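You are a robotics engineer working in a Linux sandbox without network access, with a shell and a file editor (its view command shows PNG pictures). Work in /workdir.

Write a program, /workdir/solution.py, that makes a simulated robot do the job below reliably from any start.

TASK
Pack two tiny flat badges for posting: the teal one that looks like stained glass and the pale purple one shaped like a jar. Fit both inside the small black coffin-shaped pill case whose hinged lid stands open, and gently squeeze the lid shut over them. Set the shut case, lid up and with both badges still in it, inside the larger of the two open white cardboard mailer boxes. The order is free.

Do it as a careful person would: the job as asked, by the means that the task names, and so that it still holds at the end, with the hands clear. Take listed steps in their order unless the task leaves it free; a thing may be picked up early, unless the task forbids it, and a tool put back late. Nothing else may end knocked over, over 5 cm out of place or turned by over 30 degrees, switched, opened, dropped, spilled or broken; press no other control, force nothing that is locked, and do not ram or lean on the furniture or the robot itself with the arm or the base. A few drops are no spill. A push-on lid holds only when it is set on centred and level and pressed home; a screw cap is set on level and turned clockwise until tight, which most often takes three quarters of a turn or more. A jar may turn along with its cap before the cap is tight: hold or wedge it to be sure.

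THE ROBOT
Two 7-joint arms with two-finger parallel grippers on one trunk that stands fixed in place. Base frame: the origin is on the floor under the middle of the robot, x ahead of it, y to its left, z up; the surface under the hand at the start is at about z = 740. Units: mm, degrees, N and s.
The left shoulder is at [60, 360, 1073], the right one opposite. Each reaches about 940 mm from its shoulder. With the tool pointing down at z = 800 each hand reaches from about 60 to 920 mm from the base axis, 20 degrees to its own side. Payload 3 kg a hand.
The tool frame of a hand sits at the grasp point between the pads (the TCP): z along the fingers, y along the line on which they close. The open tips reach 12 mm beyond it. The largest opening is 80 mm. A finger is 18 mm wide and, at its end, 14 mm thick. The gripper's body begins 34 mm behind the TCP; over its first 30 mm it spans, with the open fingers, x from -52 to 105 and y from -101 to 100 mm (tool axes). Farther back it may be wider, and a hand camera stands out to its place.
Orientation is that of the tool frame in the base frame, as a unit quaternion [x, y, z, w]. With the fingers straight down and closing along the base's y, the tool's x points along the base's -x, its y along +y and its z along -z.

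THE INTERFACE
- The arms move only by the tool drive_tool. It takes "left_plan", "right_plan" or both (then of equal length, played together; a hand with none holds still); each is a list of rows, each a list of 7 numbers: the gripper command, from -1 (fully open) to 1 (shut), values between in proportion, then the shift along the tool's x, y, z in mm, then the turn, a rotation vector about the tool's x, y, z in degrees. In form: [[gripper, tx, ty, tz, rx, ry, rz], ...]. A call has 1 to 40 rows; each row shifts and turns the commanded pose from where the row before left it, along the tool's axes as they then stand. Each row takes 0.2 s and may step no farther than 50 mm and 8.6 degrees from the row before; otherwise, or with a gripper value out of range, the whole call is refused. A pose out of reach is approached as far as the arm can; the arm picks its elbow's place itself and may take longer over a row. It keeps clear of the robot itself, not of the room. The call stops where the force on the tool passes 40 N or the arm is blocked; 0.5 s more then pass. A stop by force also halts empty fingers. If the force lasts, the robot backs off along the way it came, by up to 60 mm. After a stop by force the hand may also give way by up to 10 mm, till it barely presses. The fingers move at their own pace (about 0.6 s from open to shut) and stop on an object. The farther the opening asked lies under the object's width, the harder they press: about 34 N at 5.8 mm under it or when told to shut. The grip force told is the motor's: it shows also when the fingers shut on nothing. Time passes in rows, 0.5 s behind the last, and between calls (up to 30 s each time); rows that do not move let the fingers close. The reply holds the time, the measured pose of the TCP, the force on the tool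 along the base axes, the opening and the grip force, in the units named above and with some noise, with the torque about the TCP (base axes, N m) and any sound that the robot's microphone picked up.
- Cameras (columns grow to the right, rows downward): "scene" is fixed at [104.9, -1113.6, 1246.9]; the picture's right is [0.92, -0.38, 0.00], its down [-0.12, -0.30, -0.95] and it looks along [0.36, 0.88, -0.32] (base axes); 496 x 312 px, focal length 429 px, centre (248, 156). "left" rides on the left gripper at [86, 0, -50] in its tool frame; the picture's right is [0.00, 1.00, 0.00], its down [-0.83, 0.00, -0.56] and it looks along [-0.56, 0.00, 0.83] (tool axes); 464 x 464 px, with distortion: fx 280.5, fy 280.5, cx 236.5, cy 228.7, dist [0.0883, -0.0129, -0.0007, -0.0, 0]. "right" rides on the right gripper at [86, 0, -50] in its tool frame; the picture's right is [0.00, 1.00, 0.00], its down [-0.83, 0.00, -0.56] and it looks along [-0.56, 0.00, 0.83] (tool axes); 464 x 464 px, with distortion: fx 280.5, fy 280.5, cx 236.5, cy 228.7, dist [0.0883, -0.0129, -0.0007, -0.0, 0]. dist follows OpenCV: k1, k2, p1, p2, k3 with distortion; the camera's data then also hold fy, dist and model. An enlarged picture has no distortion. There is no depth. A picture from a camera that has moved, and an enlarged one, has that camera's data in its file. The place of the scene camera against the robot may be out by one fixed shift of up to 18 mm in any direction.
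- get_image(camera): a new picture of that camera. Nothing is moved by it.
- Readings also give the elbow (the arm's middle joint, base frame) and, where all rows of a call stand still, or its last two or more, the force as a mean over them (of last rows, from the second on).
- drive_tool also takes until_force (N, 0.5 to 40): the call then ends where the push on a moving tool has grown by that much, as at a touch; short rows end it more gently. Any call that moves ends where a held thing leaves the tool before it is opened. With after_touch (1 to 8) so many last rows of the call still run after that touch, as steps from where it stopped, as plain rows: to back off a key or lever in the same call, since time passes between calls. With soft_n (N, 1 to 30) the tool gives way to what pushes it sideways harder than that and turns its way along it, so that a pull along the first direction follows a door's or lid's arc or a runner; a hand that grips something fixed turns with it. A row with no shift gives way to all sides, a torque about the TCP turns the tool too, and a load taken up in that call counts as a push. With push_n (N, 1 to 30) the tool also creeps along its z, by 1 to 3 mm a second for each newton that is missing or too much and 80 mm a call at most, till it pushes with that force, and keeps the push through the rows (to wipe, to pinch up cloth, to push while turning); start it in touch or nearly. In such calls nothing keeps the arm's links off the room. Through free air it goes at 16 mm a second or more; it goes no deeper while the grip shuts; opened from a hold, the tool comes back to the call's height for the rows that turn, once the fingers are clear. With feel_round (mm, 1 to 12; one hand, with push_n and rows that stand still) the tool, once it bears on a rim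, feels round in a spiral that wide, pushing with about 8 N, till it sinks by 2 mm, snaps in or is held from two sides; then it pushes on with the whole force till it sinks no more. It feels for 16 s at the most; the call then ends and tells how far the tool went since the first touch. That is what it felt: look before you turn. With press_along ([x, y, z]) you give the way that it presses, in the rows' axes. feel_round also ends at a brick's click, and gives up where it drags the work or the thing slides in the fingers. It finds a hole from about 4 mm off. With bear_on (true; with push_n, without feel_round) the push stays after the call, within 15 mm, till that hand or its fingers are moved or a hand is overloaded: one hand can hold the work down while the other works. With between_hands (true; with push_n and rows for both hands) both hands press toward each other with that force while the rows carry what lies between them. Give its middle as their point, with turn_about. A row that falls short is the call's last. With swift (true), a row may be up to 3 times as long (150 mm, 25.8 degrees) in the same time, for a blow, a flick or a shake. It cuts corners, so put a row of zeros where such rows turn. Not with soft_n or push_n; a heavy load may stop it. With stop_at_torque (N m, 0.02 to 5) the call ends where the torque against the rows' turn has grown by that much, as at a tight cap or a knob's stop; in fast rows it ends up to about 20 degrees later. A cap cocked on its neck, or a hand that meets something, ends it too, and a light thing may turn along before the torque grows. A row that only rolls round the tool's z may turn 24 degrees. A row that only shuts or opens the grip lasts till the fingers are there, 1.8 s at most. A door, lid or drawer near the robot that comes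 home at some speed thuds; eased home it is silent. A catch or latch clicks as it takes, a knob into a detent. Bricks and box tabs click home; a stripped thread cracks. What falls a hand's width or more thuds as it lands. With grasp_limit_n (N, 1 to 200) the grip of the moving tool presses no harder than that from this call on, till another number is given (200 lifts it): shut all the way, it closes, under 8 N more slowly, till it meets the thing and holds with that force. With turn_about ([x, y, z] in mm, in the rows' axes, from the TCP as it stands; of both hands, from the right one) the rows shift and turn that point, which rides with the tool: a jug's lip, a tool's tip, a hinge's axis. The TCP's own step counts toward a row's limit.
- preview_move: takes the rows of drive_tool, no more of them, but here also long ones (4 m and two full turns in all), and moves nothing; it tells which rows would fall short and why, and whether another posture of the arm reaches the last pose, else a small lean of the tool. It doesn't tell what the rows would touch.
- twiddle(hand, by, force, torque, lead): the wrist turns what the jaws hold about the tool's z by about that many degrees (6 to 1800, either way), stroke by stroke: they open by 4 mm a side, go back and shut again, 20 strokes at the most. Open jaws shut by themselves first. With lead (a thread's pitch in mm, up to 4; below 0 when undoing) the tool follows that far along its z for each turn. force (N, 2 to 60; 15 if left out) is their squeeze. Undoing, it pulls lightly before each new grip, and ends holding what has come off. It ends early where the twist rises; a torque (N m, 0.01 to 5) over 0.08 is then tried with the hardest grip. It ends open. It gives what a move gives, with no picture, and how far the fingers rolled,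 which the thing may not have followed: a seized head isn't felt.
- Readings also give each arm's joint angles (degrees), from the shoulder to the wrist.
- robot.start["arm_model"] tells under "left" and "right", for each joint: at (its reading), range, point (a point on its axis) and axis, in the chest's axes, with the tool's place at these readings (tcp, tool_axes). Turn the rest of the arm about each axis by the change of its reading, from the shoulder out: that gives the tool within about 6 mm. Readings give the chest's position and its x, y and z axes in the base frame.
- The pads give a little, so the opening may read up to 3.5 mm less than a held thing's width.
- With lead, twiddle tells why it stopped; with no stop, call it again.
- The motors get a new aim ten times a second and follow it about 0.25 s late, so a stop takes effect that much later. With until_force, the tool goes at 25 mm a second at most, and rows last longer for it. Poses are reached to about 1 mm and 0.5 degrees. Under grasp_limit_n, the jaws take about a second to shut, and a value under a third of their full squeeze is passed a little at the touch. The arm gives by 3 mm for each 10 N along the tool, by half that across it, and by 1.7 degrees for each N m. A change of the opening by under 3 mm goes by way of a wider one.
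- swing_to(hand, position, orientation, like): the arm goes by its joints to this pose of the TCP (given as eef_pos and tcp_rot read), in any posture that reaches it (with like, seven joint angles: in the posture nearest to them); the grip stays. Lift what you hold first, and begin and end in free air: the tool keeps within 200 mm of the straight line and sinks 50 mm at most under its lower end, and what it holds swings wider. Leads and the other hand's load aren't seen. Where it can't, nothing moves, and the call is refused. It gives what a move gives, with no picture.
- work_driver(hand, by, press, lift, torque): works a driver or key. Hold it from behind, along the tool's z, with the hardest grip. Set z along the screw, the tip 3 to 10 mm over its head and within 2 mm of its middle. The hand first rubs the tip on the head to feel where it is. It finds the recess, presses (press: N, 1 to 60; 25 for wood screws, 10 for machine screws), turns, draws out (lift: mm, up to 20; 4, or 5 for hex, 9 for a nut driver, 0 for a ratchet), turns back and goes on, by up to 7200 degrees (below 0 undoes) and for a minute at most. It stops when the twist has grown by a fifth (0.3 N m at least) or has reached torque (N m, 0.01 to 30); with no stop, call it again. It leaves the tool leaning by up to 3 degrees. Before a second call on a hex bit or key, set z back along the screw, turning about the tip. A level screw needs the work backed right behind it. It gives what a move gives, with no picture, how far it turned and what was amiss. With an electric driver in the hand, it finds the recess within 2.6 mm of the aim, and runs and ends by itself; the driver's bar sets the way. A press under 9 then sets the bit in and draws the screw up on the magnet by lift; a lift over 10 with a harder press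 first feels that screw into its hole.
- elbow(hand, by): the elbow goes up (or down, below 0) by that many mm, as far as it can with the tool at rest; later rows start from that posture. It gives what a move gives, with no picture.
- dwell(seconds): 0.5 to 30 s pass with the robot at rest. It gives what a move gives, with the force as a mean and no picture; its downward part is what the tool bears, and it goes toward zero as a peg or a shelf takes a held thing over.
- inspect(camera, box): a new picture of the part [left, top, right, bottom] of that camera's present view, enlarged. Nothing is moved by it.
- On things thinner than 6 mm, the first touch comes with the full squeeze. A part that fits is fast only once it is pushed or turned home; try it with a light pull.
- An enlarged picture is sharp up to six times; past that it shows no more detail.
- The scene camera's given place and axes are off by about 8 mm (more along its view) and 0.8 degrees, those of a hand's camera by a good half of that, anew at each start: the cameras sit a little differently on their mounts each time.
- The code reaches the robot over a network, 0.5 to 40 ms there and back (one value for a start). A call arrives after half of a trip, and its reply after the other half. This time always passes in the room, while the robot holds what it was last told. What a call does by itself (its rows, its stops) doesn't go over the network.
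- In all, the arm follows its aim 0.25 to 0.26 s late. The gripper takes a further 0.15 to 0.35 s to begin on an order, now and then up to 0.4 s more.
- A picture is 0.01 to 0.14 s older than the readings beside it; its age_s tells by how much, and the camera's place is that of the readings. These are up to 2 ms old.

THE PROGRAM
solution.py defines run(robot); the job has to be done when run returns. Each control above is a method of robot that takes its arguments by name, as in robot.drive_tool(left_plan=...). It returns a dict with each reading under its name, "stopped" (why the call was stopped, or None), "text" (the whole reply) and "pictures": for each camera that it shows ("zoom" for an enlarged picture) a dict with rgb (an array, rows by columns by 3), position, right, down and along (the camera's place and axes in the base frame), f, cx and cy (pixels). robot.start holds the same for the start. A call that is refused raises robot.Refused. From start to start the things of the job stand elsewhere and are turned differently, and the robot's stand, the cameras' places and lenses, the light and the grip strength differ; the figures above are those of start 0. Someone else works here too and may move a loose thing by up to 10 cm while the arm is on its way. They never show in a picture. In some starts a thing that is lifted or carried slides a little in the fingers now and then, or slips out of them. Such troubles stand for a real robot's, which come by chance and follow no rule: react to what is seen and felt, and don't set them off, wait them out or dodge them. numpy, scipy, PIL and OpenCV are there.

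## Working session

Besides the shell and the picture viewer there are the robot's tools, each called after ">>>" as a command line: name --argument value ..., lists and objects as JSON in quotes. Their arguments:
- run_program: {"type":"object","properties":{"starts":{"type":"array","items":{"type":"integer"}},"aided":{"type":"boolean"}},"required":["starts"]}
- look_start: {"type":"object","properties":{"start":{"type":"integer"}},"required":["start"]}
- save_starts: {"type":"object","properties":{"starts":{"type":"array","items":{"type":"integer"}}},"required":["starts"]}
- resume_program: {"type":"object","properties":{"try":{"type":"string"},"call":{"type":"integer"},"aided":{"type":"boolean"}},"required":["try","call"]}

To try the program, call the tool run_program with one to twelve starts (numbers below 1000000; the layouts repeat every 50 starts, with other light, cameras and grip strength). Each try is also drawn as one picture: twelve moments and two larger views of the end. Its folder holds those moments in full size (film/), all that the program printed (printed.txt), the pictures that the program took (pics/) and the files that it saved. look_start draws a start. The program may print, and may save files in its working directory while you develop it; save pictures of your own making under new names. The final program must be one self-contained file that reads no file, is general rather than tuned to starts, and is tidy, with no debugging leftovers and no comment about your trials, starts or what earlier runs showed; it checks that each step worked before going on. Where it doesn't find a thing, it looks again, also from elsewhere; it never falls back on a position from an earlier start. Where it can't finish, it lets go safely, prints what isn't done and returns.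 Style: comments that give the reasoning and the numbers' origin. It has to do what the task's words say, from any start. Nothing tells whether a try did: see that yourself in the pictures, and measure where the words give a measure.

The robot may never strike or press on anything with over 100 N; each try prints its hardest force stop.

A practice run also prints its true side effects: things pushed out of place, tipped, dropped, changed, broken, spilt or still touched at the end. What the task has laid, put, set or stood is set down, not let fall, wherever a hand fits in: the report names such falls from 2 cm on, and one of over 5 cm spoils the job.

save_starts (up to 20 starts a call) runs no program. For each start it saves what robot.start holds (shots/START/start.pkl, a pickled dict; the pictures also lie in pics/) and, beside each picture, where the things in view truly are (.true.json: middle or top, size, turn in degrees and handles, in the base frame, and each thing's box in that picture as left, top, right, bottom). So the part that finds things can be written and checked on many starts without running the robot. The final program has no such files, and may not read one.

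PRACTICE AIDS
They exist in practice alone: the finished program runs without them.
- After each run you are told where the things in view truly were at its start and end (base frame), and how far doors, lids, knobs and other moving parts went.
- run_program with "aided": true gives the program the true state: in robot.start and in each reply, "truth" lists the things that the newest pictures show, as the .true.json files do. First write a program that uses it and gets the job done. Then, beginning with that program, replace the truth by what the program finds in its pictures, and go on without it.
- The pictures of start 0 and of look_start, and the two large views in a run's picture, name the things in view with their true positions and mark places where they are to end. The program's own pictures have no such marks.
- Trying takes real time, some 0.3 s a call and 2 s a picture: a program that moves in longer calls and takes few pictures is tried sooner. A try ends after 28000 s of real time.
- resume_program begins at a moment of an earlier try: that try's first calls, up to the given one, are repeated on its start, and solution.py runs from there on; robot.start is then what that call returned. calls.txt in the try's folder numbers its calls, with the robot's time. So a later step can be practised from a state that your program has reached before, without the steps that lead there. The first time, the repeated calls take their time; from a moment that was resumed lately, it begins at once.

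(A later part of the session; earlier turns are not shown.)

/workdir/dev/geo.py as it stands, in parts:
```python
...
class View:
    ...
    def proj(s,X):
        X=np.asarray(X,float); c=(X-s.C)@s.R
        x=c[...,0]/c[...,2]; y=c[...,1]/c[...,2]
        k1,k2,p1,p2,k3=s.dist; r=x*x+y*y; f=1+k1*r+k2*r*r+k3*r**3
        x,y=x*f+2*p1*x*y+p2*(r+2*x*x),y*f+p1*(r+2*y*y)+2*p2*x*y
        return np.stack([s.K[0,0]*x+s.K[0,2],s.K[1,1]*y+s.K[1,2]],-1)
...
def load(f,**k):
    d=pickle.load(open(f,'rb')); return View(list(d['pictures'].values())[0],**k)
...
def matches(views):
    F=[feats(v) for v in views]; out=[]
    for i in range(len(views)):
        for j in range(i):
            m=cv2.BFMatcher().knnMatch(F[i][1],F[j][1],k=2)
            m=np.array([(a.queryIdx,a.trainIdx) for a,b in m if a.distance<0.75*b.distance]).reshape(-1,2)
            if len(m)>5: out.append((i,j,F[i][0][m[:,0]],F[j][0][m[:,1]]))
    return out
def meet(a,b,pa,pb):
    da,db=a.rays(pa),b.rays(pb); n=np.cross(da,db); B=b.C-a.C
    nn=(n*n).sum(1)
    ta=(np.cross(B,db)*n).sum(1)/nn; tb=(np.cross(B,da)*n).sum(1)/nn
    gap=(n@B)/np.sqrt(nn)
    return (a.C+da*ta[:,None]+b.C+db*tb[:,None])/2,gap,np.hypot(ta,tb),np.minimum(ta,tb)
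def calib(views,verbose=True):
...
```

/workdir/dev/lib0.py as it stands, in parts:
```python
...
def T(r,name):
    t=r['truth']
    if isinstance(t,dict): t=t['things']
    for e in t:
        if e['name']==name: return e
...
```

View /workdir/tmp/m1.png

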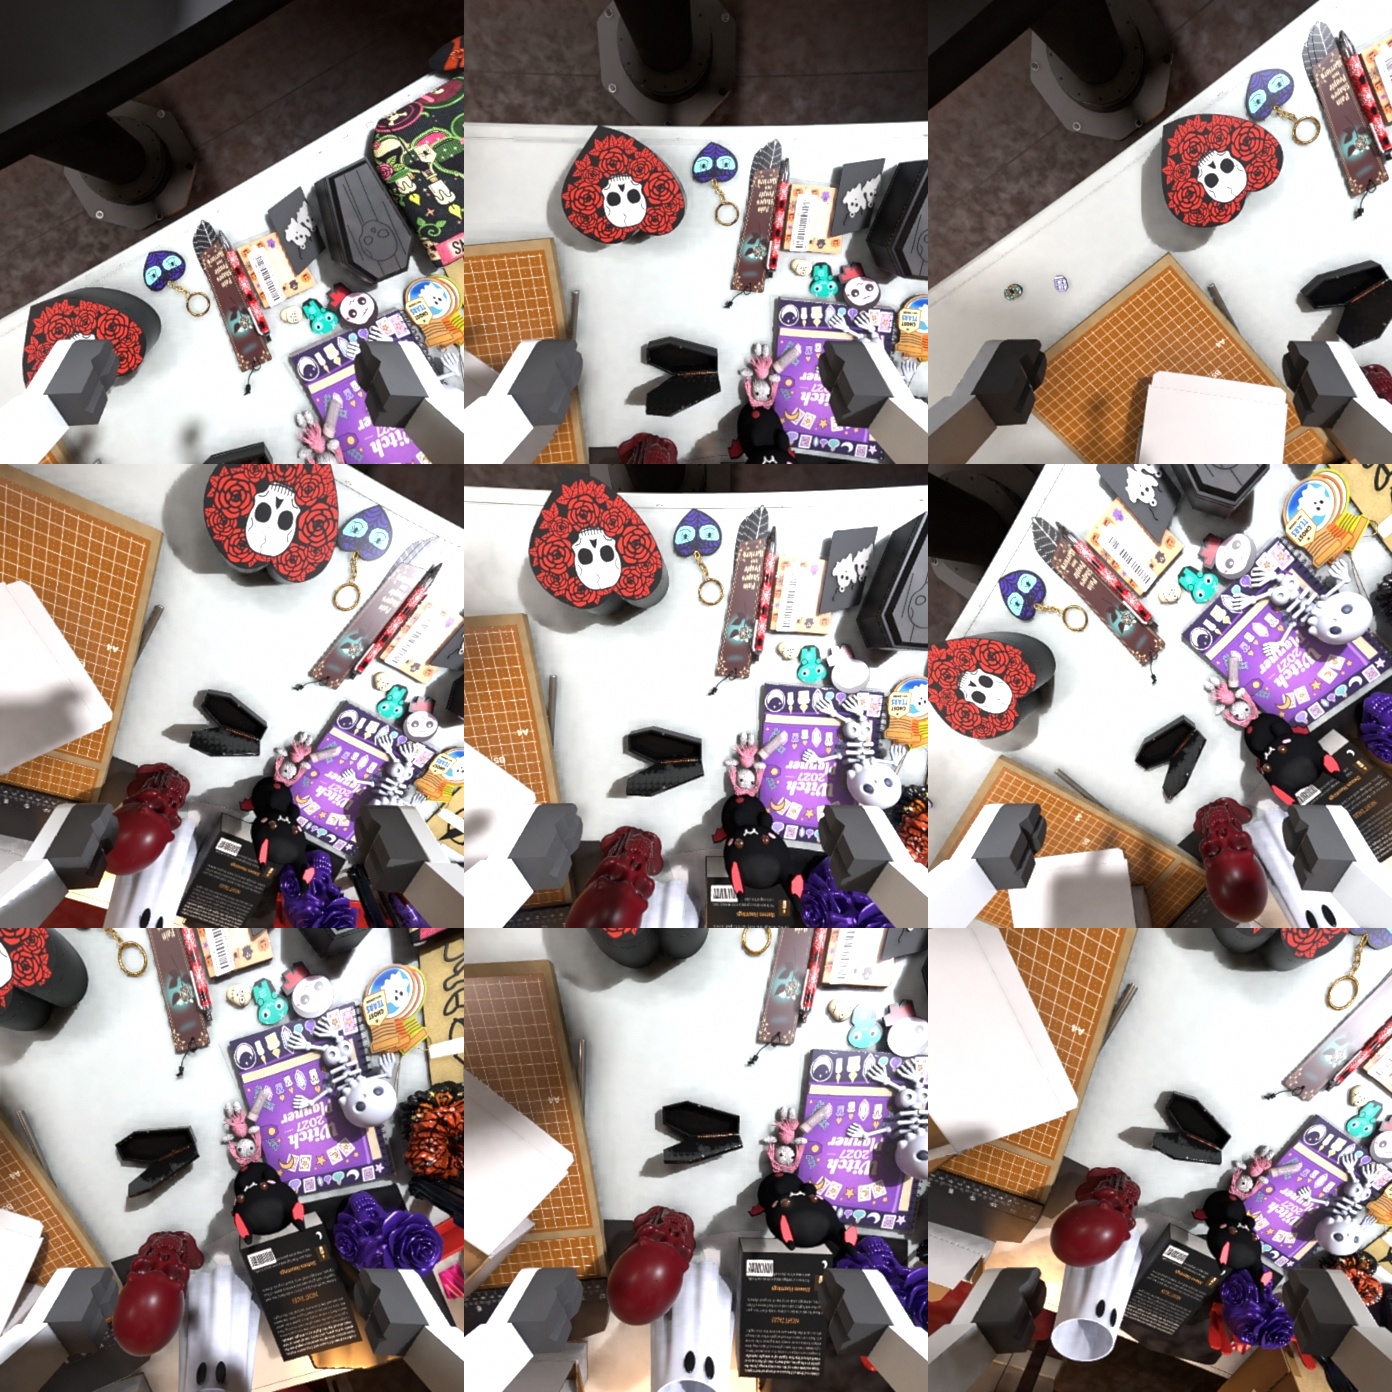

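View /workdir/tmp/m2.png

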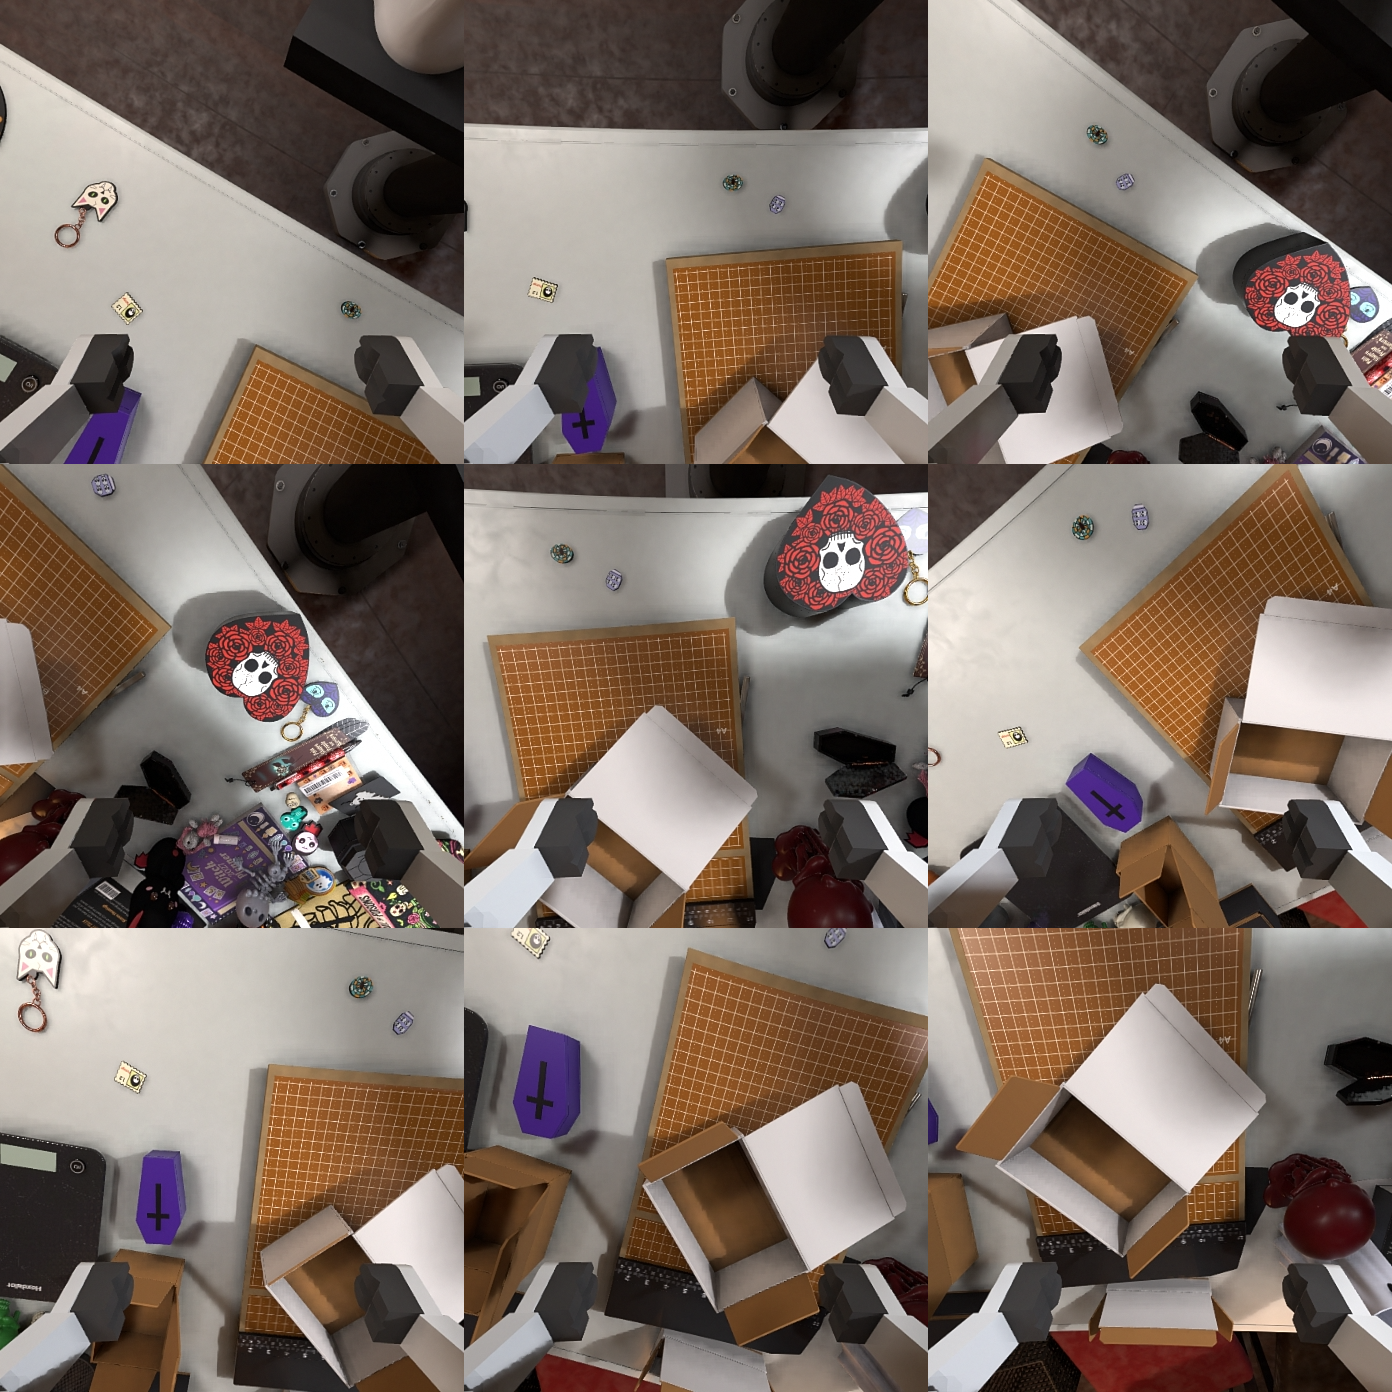

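View /workdir/tmp/m.png

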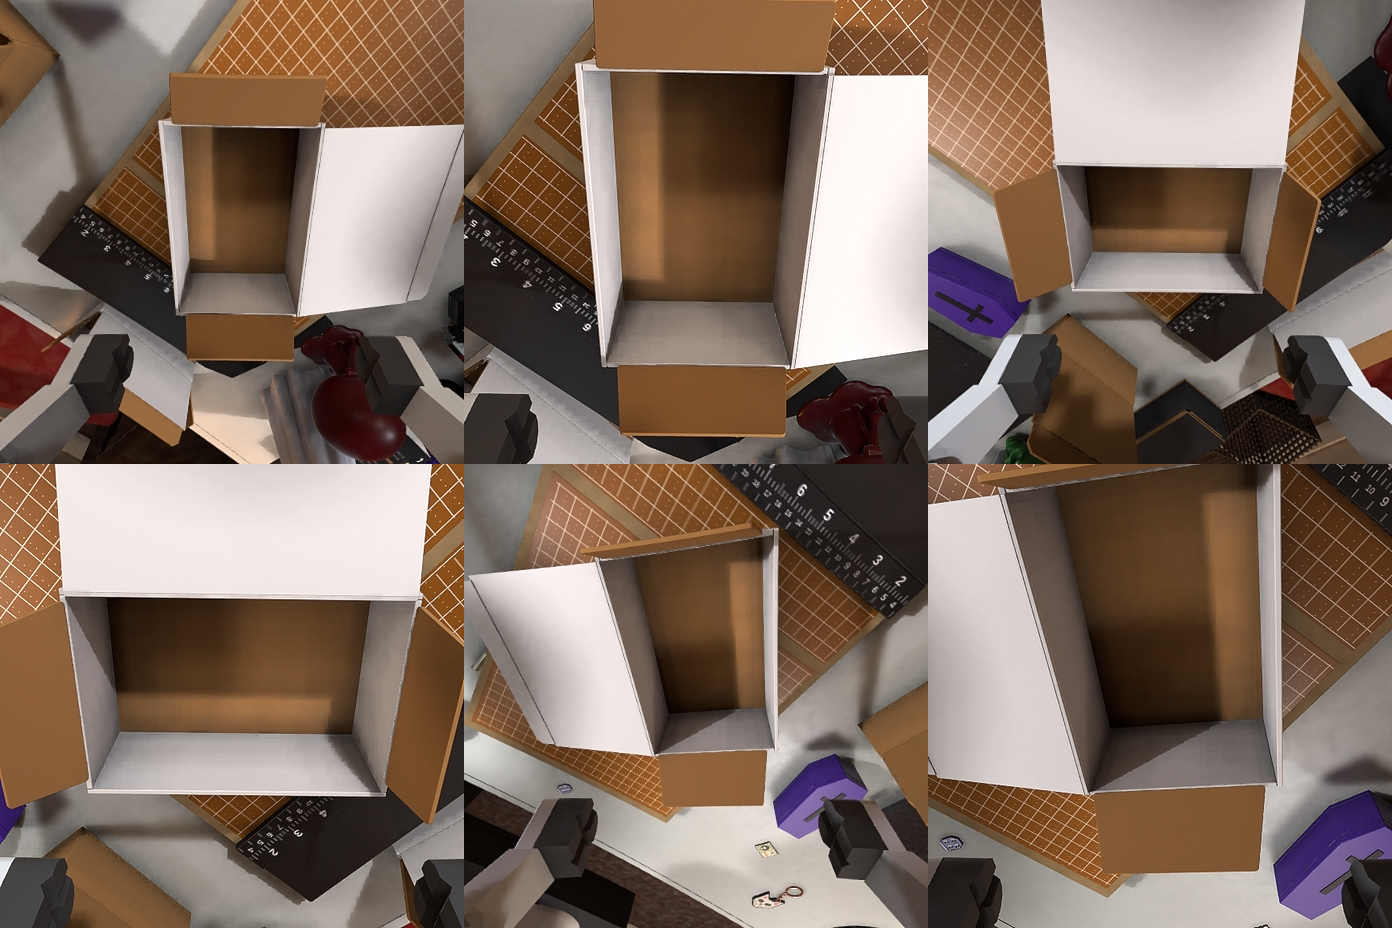

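```bash
cd /workdir && head -c 1500 runs/008_start2/printed.txt; python3 - <<'E'
import pickle
d=pickle.load(open('/workdir/runs/008_start2/survey.pkl','rb'))
print(d['start'].keys()); print(d['left'][0].keys()); p=d['left'][0]['pictures']['left']; print({k:(v if k!='rgb' else v.shape) for k,v in p.items()})
p=d['box'][1]['pictures']['zoom']; print({k:(v if k!='rgb' else v.shape) for k,v in p.items()})
print(d['start']['arm_model'])
E
```

```text
go right [ 420 -480 1080] -> [ 419.2 -479.5 1079.6] ang 0.28 None [0.3, 0.3, 0.2] 79.8 [-5.3, -31.2, -12.1, 147.3, -6.7, 63.4, -12.8] 1.5 [] 1.8
go left [ 437.5  208.3 1000.5] -> [ 437.3  208.7 1001.4] ang 0.35 None [-1.1, 0.3, 0.3] 79.9 [18.7, 1.7, 4.9, 125.2, -3.5, 86.9, -5.3] 3.3 [] 2.1
go left [ 476.8  110.  1008.3] -> [ 476.5  109.1 1007.6] ang 0.48 None [-1.2, -0.2, 0.4] 79.9 [20.7, 6.8, 6.4, 117.5, 10.3, 78.8, 23.2] 5.6 [] 1.4
go left [ 450.   -45.  1011.4] -> [ 449.1  -45.3 1011.1] ang 0.28 None [0.0, 1.1, 0.5] 79.9 [31.0, 19.5, 15.7, 99.5, -0.7, 83.4, 11.9] 8.2 [] 1.8
go left [ 563.6   59.6 1019.4] -> [ 565.2   60.  1019.7] ang 0.2 None [-0.1, -0.4, -0.4] 79.9 [22.7, 14.6, 5.0, 105.8, 11.3, 69.1, 47.5] 11.4 [] 2.4
go left [ 576.8  130.  1008.3] -> [ 576.4  130.3 1009. ] ang 0.33 None [0.3, -0.4, -0.1] 79.9 [16.8, 20.6, 4.8, 97.5, 7.1, 85.5, 19.3] 13.8 [] 1.4
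go left [ 565.1  176.3 1019.4] -> [ 565.   177.1 1019.3] ang 0.4 None [-0.5, 0.7, 0.2] 79.9 [14.8, 8.8, 7.7, 113.2, -8.2, 71.6, -23.8] 16.7 [] 2.2
go left [ 669.9  178.2 1013.6] -> [ 668.8  178.5 1015.2] ang 0.25 None [0.2, 0.1, 1.0] 79.9 [14.3, 31.6, 3.5, 79.3, -2.8, 89.2, -1.6] 19.1 [] 1.5
go left [ 671.    90.  1011.4] -> [ 672.3   90.  1010.5] ang 0.52 None [-0.3, 0.5, 0.2] 79.9 [18.6, 40.0, 4.0, 66.5, 5.9, 93.8, 21.9] 21.2 [] 1.3
go left [ 635.8   38.  1025.8] -> [ 635.8   38.9 1026.8] ang 0.39 None [-1.0, -0.1, 0.0] 79.9 [26.1, 25.0, 1.0, 89.6, 8.3, 71.3, 54.2] 23.7 [] 1.6
go left [ 420  480 1080] -> [ 421.dict_keys(['stopped', 'text', 'time_s', 'left_eef_pos', 'left_tcp_rot', 'left_ft_force', 'left_torque', 'left_finger_gap', 'left_grasp_force', 'left_joint angles', 'left_elbow', 'right_eef_pos', 'right_tcp_rot', 'right_ft_force', 'right_torque', 'right_finger_gap', 'right_grasp_force', 'right_joint angles', 'right_elbow', 'chest position', 'chest axes', 'truth', 'pictures', 'arm_model'])
dict_keys(['stopped', 'text', 'taken', 'truth', 'pictures'])
{'position': array([ 400.1,  230.6, 1090.6]), 'right': array([ 0.4984,  0.8669, -0.0043]), 'down': array([ 0.8669, -0.4983,  0.0055]), 'along': array([ 0.0027, -0.0065, -1.    ]), 'f': 280.5, 'cx': 236.5, 'cy': 228.7, 'fy': 280.5, 'dist': array([ 0.0883, -0.0129, -0.0007, -0.    ,  0.    ]), 'model': 'radial', 'age_s': 0.038, 'rgb': (464, 464, 3)}
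{'position': array([ 691.5, -276.5, 1026. ]), 'right': array([-7.447e-01,  6.673e-01, -3.000e-04]), 'down': array([0.609 , 0.6798, 0.4087]), 'along': array([ 0.2729,  0.3043, -0.9127]), 'f': 443.9, 'cx': 232.6, 'cy': 231.3, 'age_s': 0.038, 'rgb': (464, 464, 3)}
{'left': {'at': [18.03, -9.53, 5.78, 133.22, 1.15, 56.27, 23.07], 'range': [[-164.0, 164.0], [-99.0, 99.0], [-164.0, 164.0], [6.0, 174.0], [-164.0, 164.0], [-33.0, 179.0], [-209.0, 119.0]], 'point': [[60.0, 360.0, 0.0], [60.0, 360.0, 0.0], [10.3, 376.2, 311.6], [84.7, 343.2, 325.2], [419.9, 198.5, 180.6], [419.9, 198.5, 180.6], [500.8, 164.0, 73.6]], 'axis': [[0.0, 0.0, -1.0], [0.3095, 0.9509, 0.0], [0.1574, -0.0512, -0.9862], [0.4024, 0.9153, 0.0167], [-0.765, 0.3262, 0.5554], [0.3923, 0.9199, 0.0], [0.0, 0.0, 1.0]], 'slides': [False, False, False, False, False, False, False], 'tcp': [500.8, 164.0, -26.4], 'tool_axes': [[-1.0, 0.0004, 0.0], [0.0004, 1.0, 0.0], [0.0, 0.0, -1.0]]}, 'right': {'at': [6.74, -17.23, 4.83, 145.5, 1.82, 51.69, 10.24], 'range': [[-164.0, 164.0], [-99.0, 99.0], [-164.0, 164.0], [6.0, 174.0], [-164.0, 164.0], [-33.0, 179.0], [-209.0, 119.0]], 'point': [[60.0, -360.0, 0.0], [60.0, -360.0, 0.0], [-33.0, -371.0, 301.8], [44.2, -354.9, 326.2], [390.5, -289.7, 152.8], [390.5, -289.7, 152.8], [477.1, -274.1, 45.8]], 'axis': [[0.0, 0.0, 1.0], [-0.1174, 0.9931, 0.0], [-0.2942, -0.0348, 0.9551], [-0.1969, 0.9801, -0.025], [0.7721, 0.1393, -0.62], [-0.1777, 0.9841, -0.0001], [0.0, -0.0001, -1.0]], 'slides': [False, False, False, False, False, False, False], 'tcp': [477.1, -274.1, -54.2], 'tool_axes': [[-1.0, 0.0002, 0.0], [0.0002, 1.0, -0.0001], [0.0, -0.0001, -1.0]]}}
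```

```bash
cd /workdir && cat > dev/calall.py <<'E'
import sys,pickle,time,numpy as np
sys.path.insert(0,'dev')
from geo import *
out={}
for s in (0,2,4,9,12,13,16,17,21,29,34,39):
    d=pickle.load(open(f'runs/008_start{s}/survey.pkl','rb'))
    for h in ('left','right'):
        V=[View(r['pictures'][h]) for r in d[h]]
        t=time.time()
        x=calib(V,False)
        M=matches(V); Z=[];G=[]
        for i,j,pa,pb in M:
            X,g,tt,tm=meet(V[i],V[j],pa,pb); ok=(np.abs(g/tt*280)<.6)&(tm>110)&(X[:,2]>720)&(X[:,2]<900)
            Z.append(X[ok]);G.append((g/tt*280)[ok])
        Z=np.concatenate(Z);G=np.concatenate(G)
        lo=Z[Z[:,2]<750,2]; bd=Z[(Z[:,2]>754)&(Z[:,2]<763),2]
        print(s,h,np.round(x,2),len(Z),round(np.median(abs(G)),3),'low',np.round(np.percentile(lo,[10,50]),1),len(lo),'board',np.round(np.median(bd),2),len(bd),round(time.time()-t,1))
        out[s,h]=x
pickle.dump(out,open('tmp/cal.pkl','wb'))
E
python3 dev/calall.py
```

```text
0 left [ 0.24  2.27  8.94 -0.21  0.03 -0.09] 3917 0.113 low [740.3 747.4] 1811 board 758.22 371 2.4
0 right [-0.75 -4.69 -5.84 -0.15  0.32  0.59] 504 0.108 low [737.4 742.1] 135 board 759.28 103 1.2
2 left [ 0.17 -3.93  5.05  0.08 -0.38 -0.13] 6209 0.103 low [740.8 747.5] 3787 board 757.71 405 3.5
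2 right [-3.96 -5.1  -1.55  0.1   0.32 -0.44] 633 0.13 low [736.4 742.1] 158 board 759.31 239 1.4
4 left [-3.56 -3.67 -9.14 -0.34 -0.12  0.26] 3540 0.105 low [740.2 747.5] 1704 board 758.04 316 2.3
4 right [ 1.95 -4.36 -4.1  -0.29 -0.41  0.16] 436 0.13 low [736.6 741.4] 113 board 759.51 92 1.3
9 left [-0.7   0.95 10.56 -0.26  0.16 -0.06] 5631 0.1 low [740.3 745.1] 1798 board 758.76 621 4.9
9 right [-3.02 -3.64  5.79 -0.31 -0.44  0.22] 537 0.116 low [737.8 742.1] 217 board 759.25 127 1.6
12 left [ 0.65  4.97 -2.55 -0.23  0.06  0.27] 8050 0.111 low [740.8 745.5] 3265 board 758.64 429 4.8
12 right [-4.88 -1.47  6.82 -0.38 -0.05 -0.6 ] 739 0.108 low [738.1 741.8] 270 board 759.14 204 3.0
13 left [-0.82 -1.08  2.77  0.5  -0.31  0.02] 8636 0.125 low [740.1 744.9] 3582 board 757.78 539 4.7
13 right [-3.83 -3.99 -2.84  0.18  0.24  0.06] 564 0.113 low [737.7 742.5] 234 board 759.57 165 1.6
16 left [-0.46 -2.73  0.41  0.29 -0.1  -0.34] 4530 0.124 low [740.1 745.8] 2384 board 758.68 269 3.0
16 right [-3.18  5.49  3.98 -0.18  0.12 -0.28] 697 0.117 low [739.4 743.1] 237 board 759.9 140 2.6
17 left [ 2.05 -0.12 -9.4   0.07  0.24 -0.26] 6626 0.115 low [740.7 744.7] 2802 board 757.97 377 4.4
17 right [ 3.69 -2.08  3.07  0.19  0.34 -0.14] 649 0.127 low [738.7 741.8] 281 board 759.33 164 2.6
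21 left [-0.09  6.49  3.19 -0.04  0.32  0.01] 4484 0.106 low [738.5 744.1] 1744 board 757.26 443 3.9
21 right [ 5.05  2.68  3.03 -0.16 -0.1  -0.31] 708 0.116 low [739.3 742.5] 326 board 759.7 130 3.3
29 left [-3.18  1.06 -9.49  0.22  0.43  0.07] 4377 0.103 low [741.3 745.8] 1538 board 759.2 485 3.4
29 right [-4.38 -2.42 -2.55 -0.21 -0.28  0.33] 474 0.101 low [737.1 741. ] 99 board 758.62 146 1.8
34 left [ 1.69 -2.6   6.59 -0.27 -0.24 -0.17] 6570 0.11 low [741.6 746.9] 3530 board 758.33 436 4.2
34 right [-2.72  0.41  1.92  0.04  0.05  0.27] 950 0.102 low [740.1 742.6] 246 board 759.79 217 3.9
39 left [-6.34  0.58 -0.61 -0.1  -0.05 -0.38] 7547 0.1 low [740.7 746.3] 4573 board 757.5 363 3.5
39 right [ 5.86  2.79  9.78 -0.26  0.62  0.08] 718 0.11 low [736.2 741.3] 145 board 758.32 236 2.6
```

```bash
cd /workdir && cat > dev/hm.py <<'E'
import sys,pickle,time,numpy as np,cv2
sys.path.insert(0,'dev')
from geo import *
cal=pickle.load(open('tmp/cal.pkl','rb'))
def views(s):
    d=pickle.load(open(f'runs/008_start{s}/survey.pkl','rb'))
    return [View(r['pictures'][h],cal[s,h]) for h in ('left','right') for r in d[h]],d
X0,X1,Y0,Y1,C=260,940,-560,400,2.0
NX,NY=int((X1-X0)/C),int((Y1-Y0)/C)
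def prep(v):
    im=v.rgb.astype(np.float32)
    mask=np.ones(im.shape[:2],np.float32)
    for sg in (0,1):
        P=np.array([[0,405],[70,328],[140,328],[142,385],[125,425],[95,435],[60,464],[0,464]])
        if sg: P[:,0]=2*v.K[0,2]-P[:,0]
        cv2.fillPoly(mask,[P.astype(np.int32)],0)
    mask=cv2.erode(mask,np.ones((19,19)))
    L=np.log(cv2.GaussianBlur(im,(0,0),0.7)+25)
    g=L.mean(2); f=np.dstack([g,(L[...,0]-L[...,2])*.5,(L[...,1]-g)])
    f=f-cv2.GaussianBlur(f,(0,0),3)
    m=cv2.initUndistortRectifyMap(v.K,v.dist,None,v.K,im.shape[1::-1],cv2.CV_32FC1)
    return cv2.remap(np.dstack([f,mask]),*m,cv2.INTER_LINEAR)
def H(v,z):
    A=np.array([[0,C,X0+C/2-v.C[0]],[C,0,Y0+C/2-v.C[1]],[0,0,z-v.C[2]]])
    return v.K@v.R.T@A
def sweep(V,zs,win=1.8,floor=0.03):
    P=[prep(v) for v in V]; S=[];N=[]
    for z in zs:
        tot=np.zeros((NX,NY,3),np.float32); sq=np.zeros((NX,NY),np.float32); n=sq.copy()
        for v,p in zip(V,P):
            w=cv2.warpPerspective(p,H(v,z),(NY,NX),flags=cv2.INTER_LINEAR|cv2.WARP_INVERSE_MAP)
            ok=(w[...,3]>.99).astype(np.float32); f=w[...,:3]
            e=np.einsum('ijk,ijk->ij',f,f)
            k=ok/np.sqrt(cv2.GaussianBlur(e,(0,0),win)+floor**2)
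            tot+=f*k[...,None]; sq+=e*k*k; n+=ok
        s=(np.einsum('ijk,ijk->ij',tot,tot)-sq)/np.maximum(n*(n-1),1)
        S.append(cv2.GaussianBlur(s,(0,0),win)*(n>=3)); N.append(n)
    return np.array(S),np.array(N)
def ortho(V,z,C_=C):
    out=[]
    gx,gy=np.meshgrid(np.arange(X0+C_/2,X1,C_),np.arange(Y0+C_/2,Y1,C_),indexing='ij')
    for v in V:
        uv=v.proj(np.dstack([gx,gy,np.full_like(gx,z)])).astype(np.float32)
        w=cv2.remap(v.rgb.astype(np.float32),uv[...,0],uv[...,1],cv2.INTER_LINEAR,borderValue=(np.nan,)*3)
        w[(uv[...,1]>320)&(abs(uv[...,0]-236)>85)]=np.nan
        out.append(w)
    return np.array(out)
if __name__=='__main__':
    import matplotlib; matplotlib.use('Agg'); import matplotlib.pyplot as plt
    s=int(sys.argv[1]); V,d=views(s); zs=np.arange(738,900,3.)
    t=time.time(); S,N=sweep(V,zs); print(time.time()-t)
    k=S.argmax(0); best=S.max(0); n=np.take_along_axis(N,k[None],0)[0]
    fig,a=plt.subplots(2,2,figsize=(16,11.5)); ex=[Y0,Y1,X1,X0]
    a[0,0].imshow(np.nan_to_num(np.nanmedian(ortho(V,740),0))/255,extent=ex)
    a[0,1].imshow(best,extent=ex,vmin=0,vmax=1)
    a[1,0].imshow(np.where(best>0.15+0.7/np.maximum(n,1),zs[k],np.nan),extent=ex,cmap='turbo',vmin=735,vmax=880)
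    a[1,1].imshow(N[20],extent=ex)
    plt.tight_layout(); plt.savefig('tmp/m.png',dpi=90)
E
python3 dev/hm.py 2 2>&1 | tail -3
```

```text
    import matplotlib; matplotlib.use('Agg'); import matplotlib.pyplot as plt
    ^^^^^^^^^^^^^^^^^
ModuleNotFoundError: No module named 'matplotlib'
```

View /workdir/tmp/m.png

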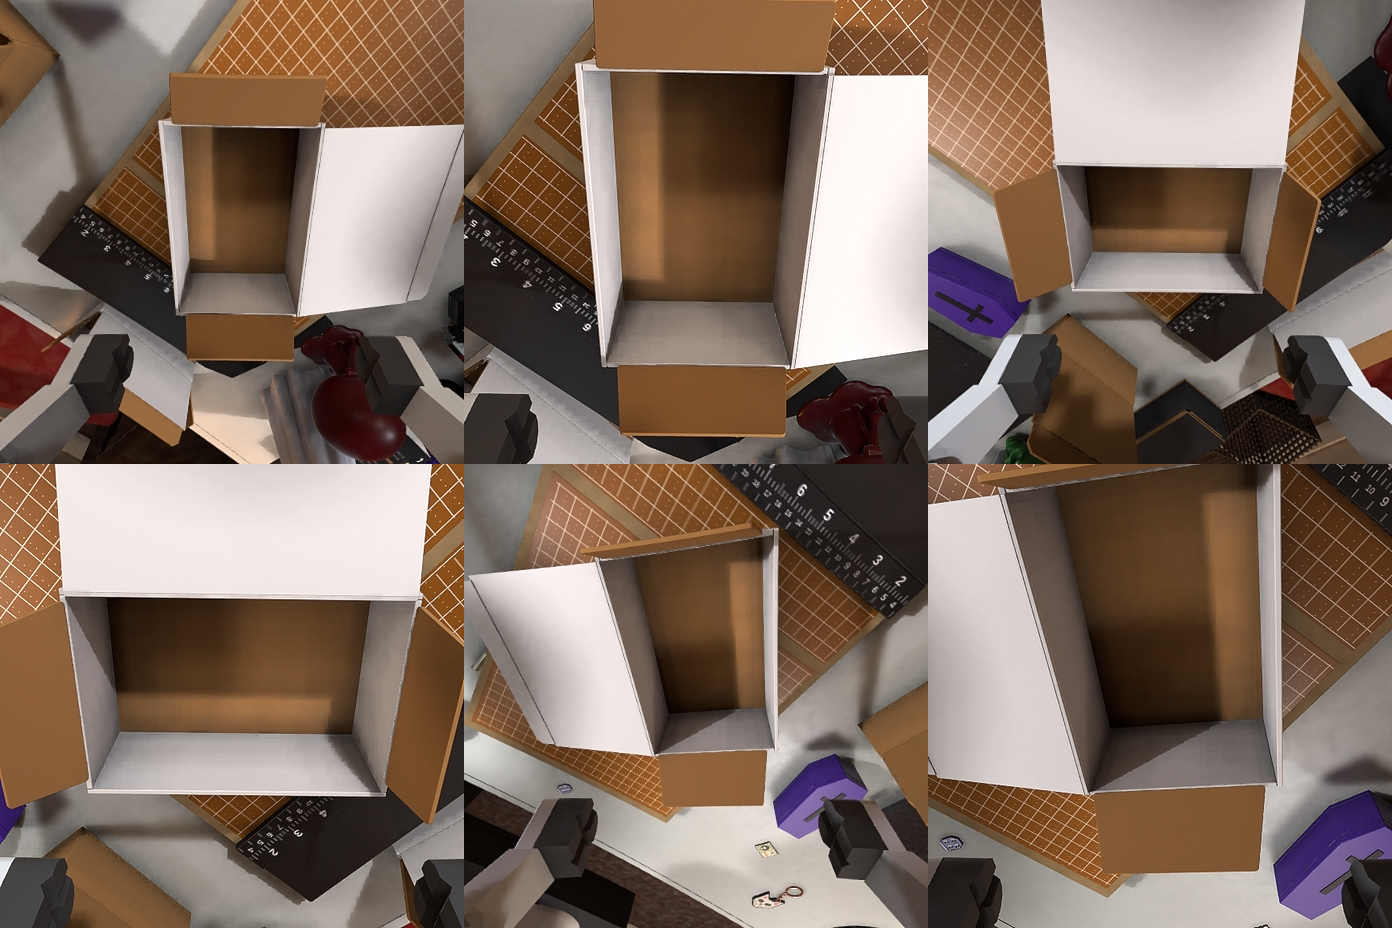

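```bash
cd /workdir && python3 - <<'E'
s=open('dev/hm.py').read()
s=s[:s.index("if __name__")]+'''
def col(a,lo,hi):
    m=np.isnan(a); o=cv2.applyColorMap(np.clip(np.nan_to_num((a-lo)/(hi-lo))*255,0,255).astype(np.uint8),cv2.COLORMAP_TURBO)[...,::-1].copy(); o[m]=0; return o
def show(rows,k=1.5,f='tmp/m.png'):
    im=np.vstack([np.hstack([np.clip(i,0,255).astype(np.uint8) for i in r]) for r in rows])
    cv2.imwrite(f,cv2.resize(im,None,fx=k,fy=k,interpolation=cv2.INTER_NEAREST if k>=1 else cv2.INTER_AREA)[...,::-1])
if __name__=='__main__':
    import warnings; warnings.simplefilter('ignore')
    s=int(sys.argv[1]); V,d=views(s); zs=np.arange(738,900,3.)
    t=time.time(); S,N=sweep(V,zs); print(time.time()-t)
    k=S.argmax(0); best=S.max(0); n=np.take_along_axis(N,k[None],0)[0]
    show([[np.nan_to_num(np.nanmedian(ortho(V,740),0)),col(best,0,1)],[col(np.where(best>0.15+0.7/np.maximum(n,1),zs[k],np.nan),735,880),col(N[20],0,14)]])
'''
open('dev/hm.py','w').write(s)
E
python3 dev/hm.py 2 2>&1 | tail -3
```

```text
5.060254096984863
```

View /workdir/tmp/m.png

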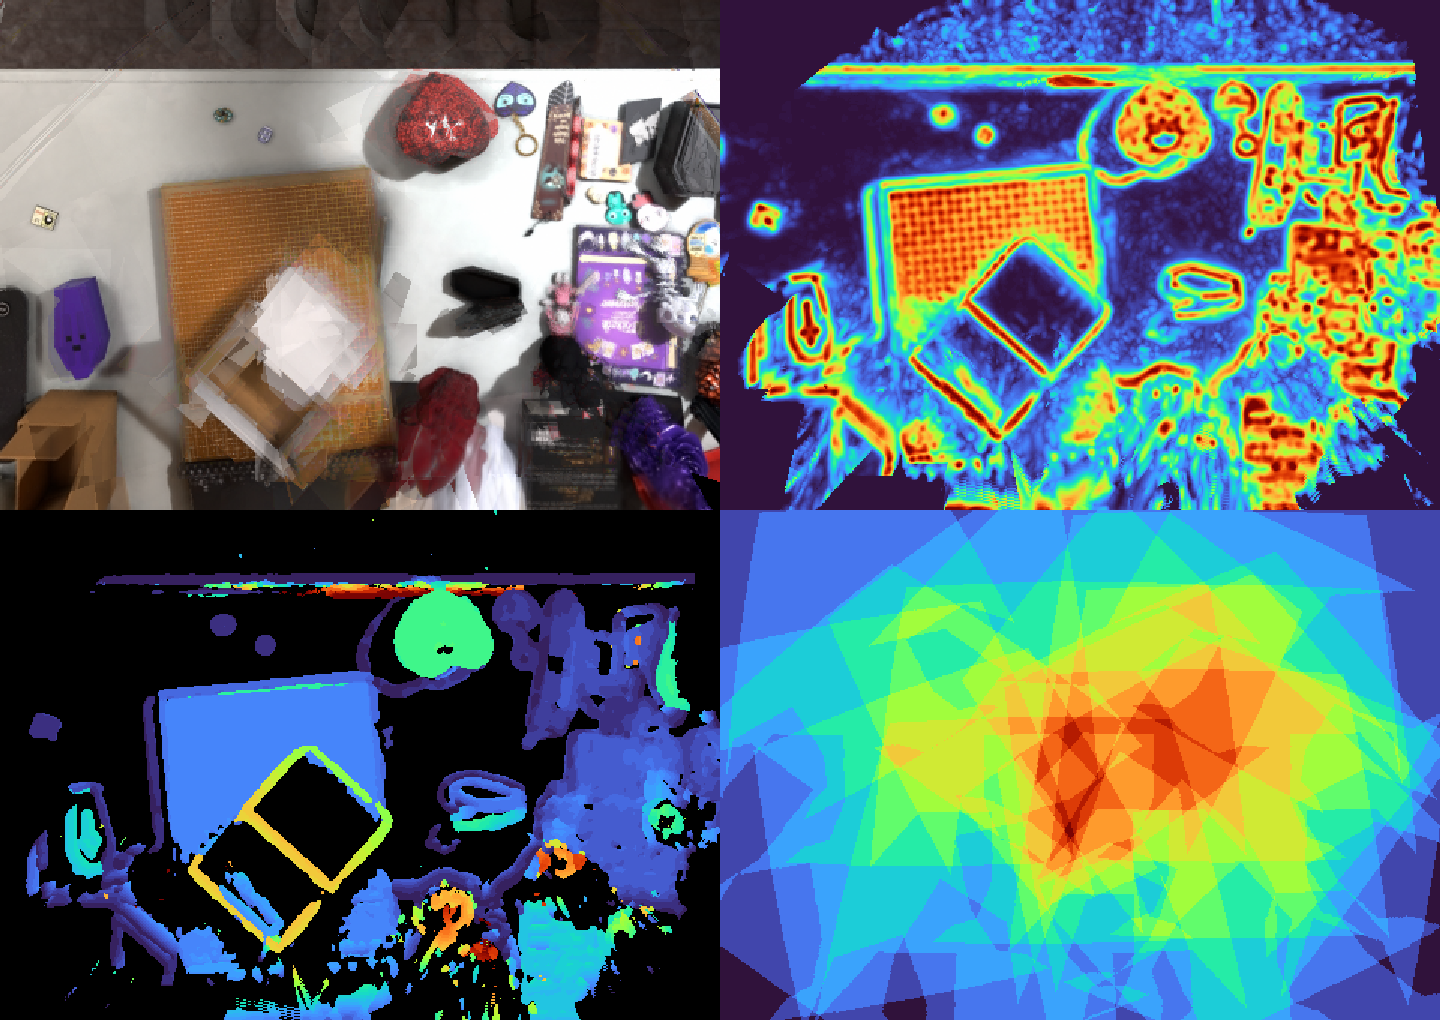

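```bash
cd /workdir && cat > dev/hm2.py <<'E'
from hm import *
from scipy import ndimage as ndi
def tablelike(v):
    im=cv2.GaussianBlur(v.rgb.astype(np.float32),(0,0),1.0)+4
    g=im.mean(2); hi=np.percentile(g,90)
    ch=np.log(im/g[...,None])
    pale=(g>0.5*hi)&(g<250)&(np.abs(ch).max(2)<0.2)
    ref=np.median(ch[pale],0) if pale.sum()>500 else np.zeros(3)
    return ((g>0.25*hi)&((np.abs(ch-ref).max(2)<0.11)|(im.min(2)>235))).astype(np.float32)
def und(v,a):
    m=cv2.initUndistortRectifyMap(v.K,v.dist,None,v.K,a.shape[1::-1],cv2.CV_32FC1)
    return cv2.remap(a,*m,cv2.INTER_NEAREST)
def carve(V,zs,S,N):
    sure=(S-0.7/np.maximum(N,1)).astype(np.float32)
    D=[]
    for v in V:
        best=np.full((464,464),0.15,np.float32); dep=np.where(und(v,tablelike(v))>0,740,2000).astype(np.float32)
        for z,s in zip(zs,sure):
            w=cv2.warpPerspective(s,H(v,z),(464,464))
            b=w>best; dep[b]=z; np.maximum(best,w,out=best)
        dep[prep(v)[...,3]<.99]=3000
        D.append(dep)
    top=np.full((NX,NY),740,np.float32)
    for z in zs:
        free=np.zeros((NX,NY),np.uint8); seen=free.copy()
        for v,dep in zip(V,D):
            w=cv2.warpPerspective(dep,H(v,z),(NY,NX),flags=cv2.INTER_NEAREST|cv2.WARP_INVERSE_MAP,borderValue=3000)
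            free+=w<z-3.1; seen+=w<2500
        solid=(free<np.maximum(1,0.3*seen))&(seen>=2)
        if z==zs[4]: blind=seen<2
        top[solid]=z
    top[blind]=900
    return top,D
if __name__=='__main__':
    import warnings; warnings.simplefilter('ignore')
    R=[]
    for s in map(int,sys.argv[1:]):
        V,d=views(s); zs=np.arange(738,900,3.)
        t=time.time(); S,N=sweep(V,zs); top,D=carve(V,zs,S,N); print(time.time()-t)
        np.save(f'tmp/top{s}.npy',top)
        R.append([np.nan_to_num(np.nanmedian(ortho(V,740),0)),col(top,735,880)])
    show(R)
E
python3 dev/hm2.py 2 9 2>&1 | tail -3
```

```text
7.191894054412842
8.08177924156189
```

View /workdir/tmp/m.png

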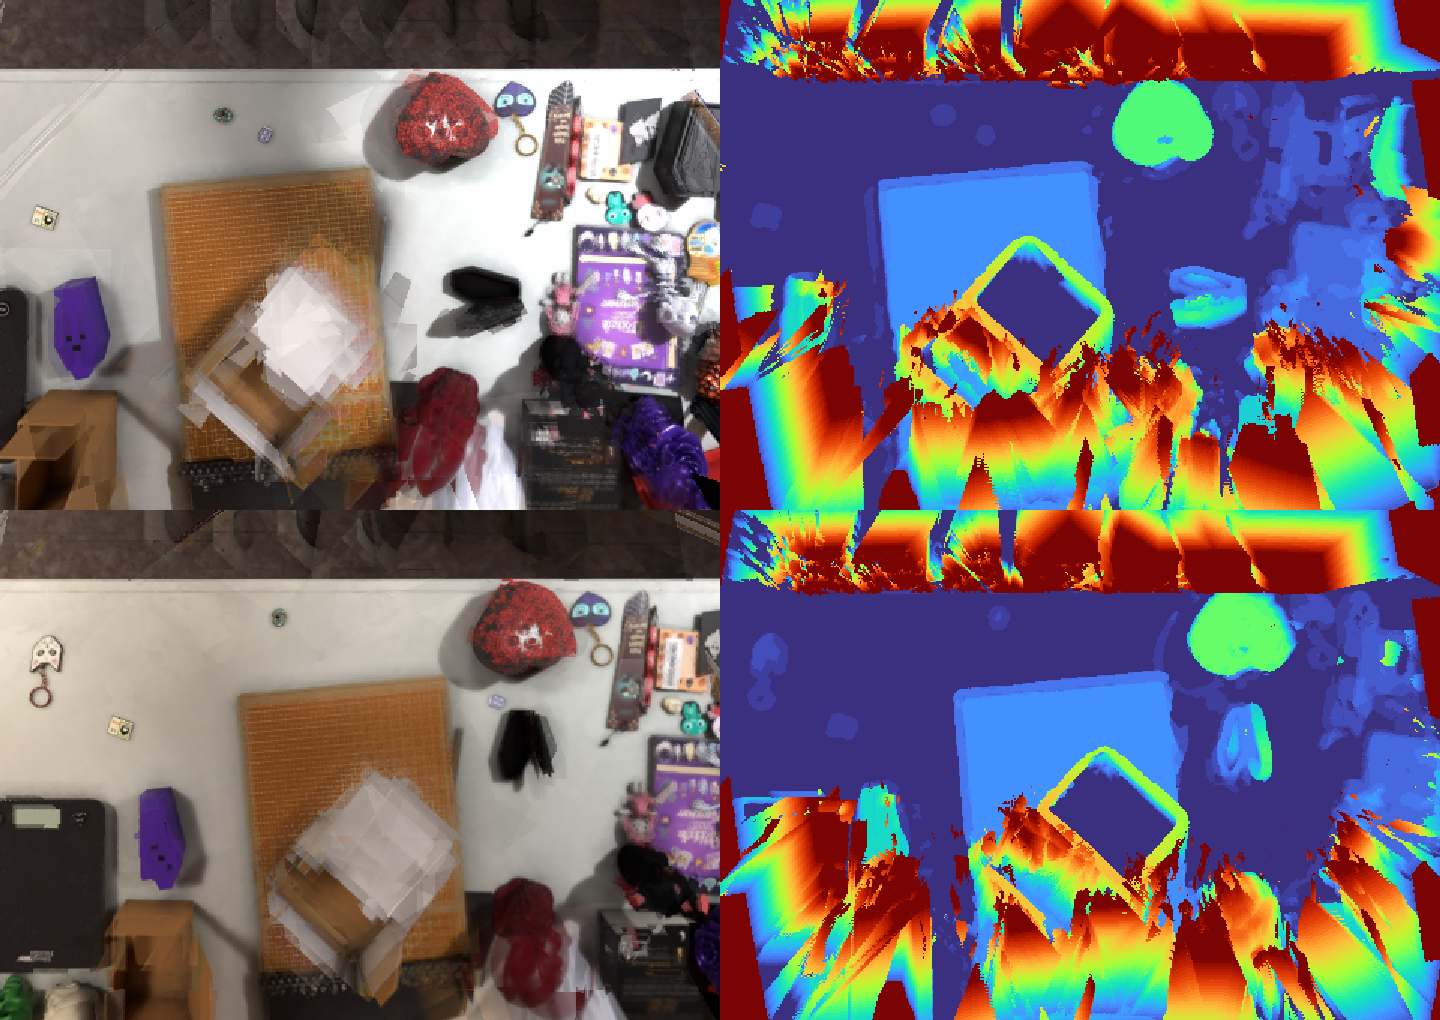

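```bash
cd /workdir && cat > dev/bd.py <<'E'
from hm import *
R=[]
def tr(d,name):
    for r in d['left']+d['right']:
        for e in r['truth']:
            if e['name']==name: return e
for s in (0,2,4,9,12,13,16,17,21,29,34,39):
    V,d=views(s); row=[]
    for name in ('stained glass badge','skull jar badge'):
        c=np.array(tr(d,name)['centre'])
        g=np.arange(-24,24,.5); gx,gy=np.meshgrid(g,g,indexing='ij'); P=np.dstack([gx+c[0],gy+c[1],0*gx+742.5])
        L=[]
        for v in V:
            uv=v.proj(P).astype(np.float32)
            if uv.min()>0 and uv.max()<463 and uv[...,1].max()<325: L.append(cv2.remap(v.rgb,uv[...,0],uv[...,1],cv2.INTER_CUBIC))
        m=np.median(L,0); print(s,name,len(L),end='; ')
        L=[L[i] for i in np.linspace(0,len(L)-1,6).astype(int)]+[m]
        row+=L
    R.append(row)
show(R,1)
E
python3 dev/bd.py
```

```text
0 stained glass badge 4; 0 skull jar badge 6; 2 stained glass badge 6; 2 skull jar badge 6; 4 stained glass badge 4; 4 skull jar badge 7; 9 stained glass badge 4; 9 skull jar badge 10; 12 stained glass badge 4; 12 skull jar badge 9; 13 stained glass badge 4; 13 skull jar badge 10; 16 stained glass badge 5; 16 skull jar badge 9; 17 stained glass badge 6; 17 skull jar badge 5; 21 stained glass badge 6; 21 skull jar badge 7; 29 stained glass badge 5; 29 skull jar badge 10; 34 stained glass badge 3; 34 skull jar badge 5; 39 stained glass badge 3; 39 skull jar badge 11; 
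```

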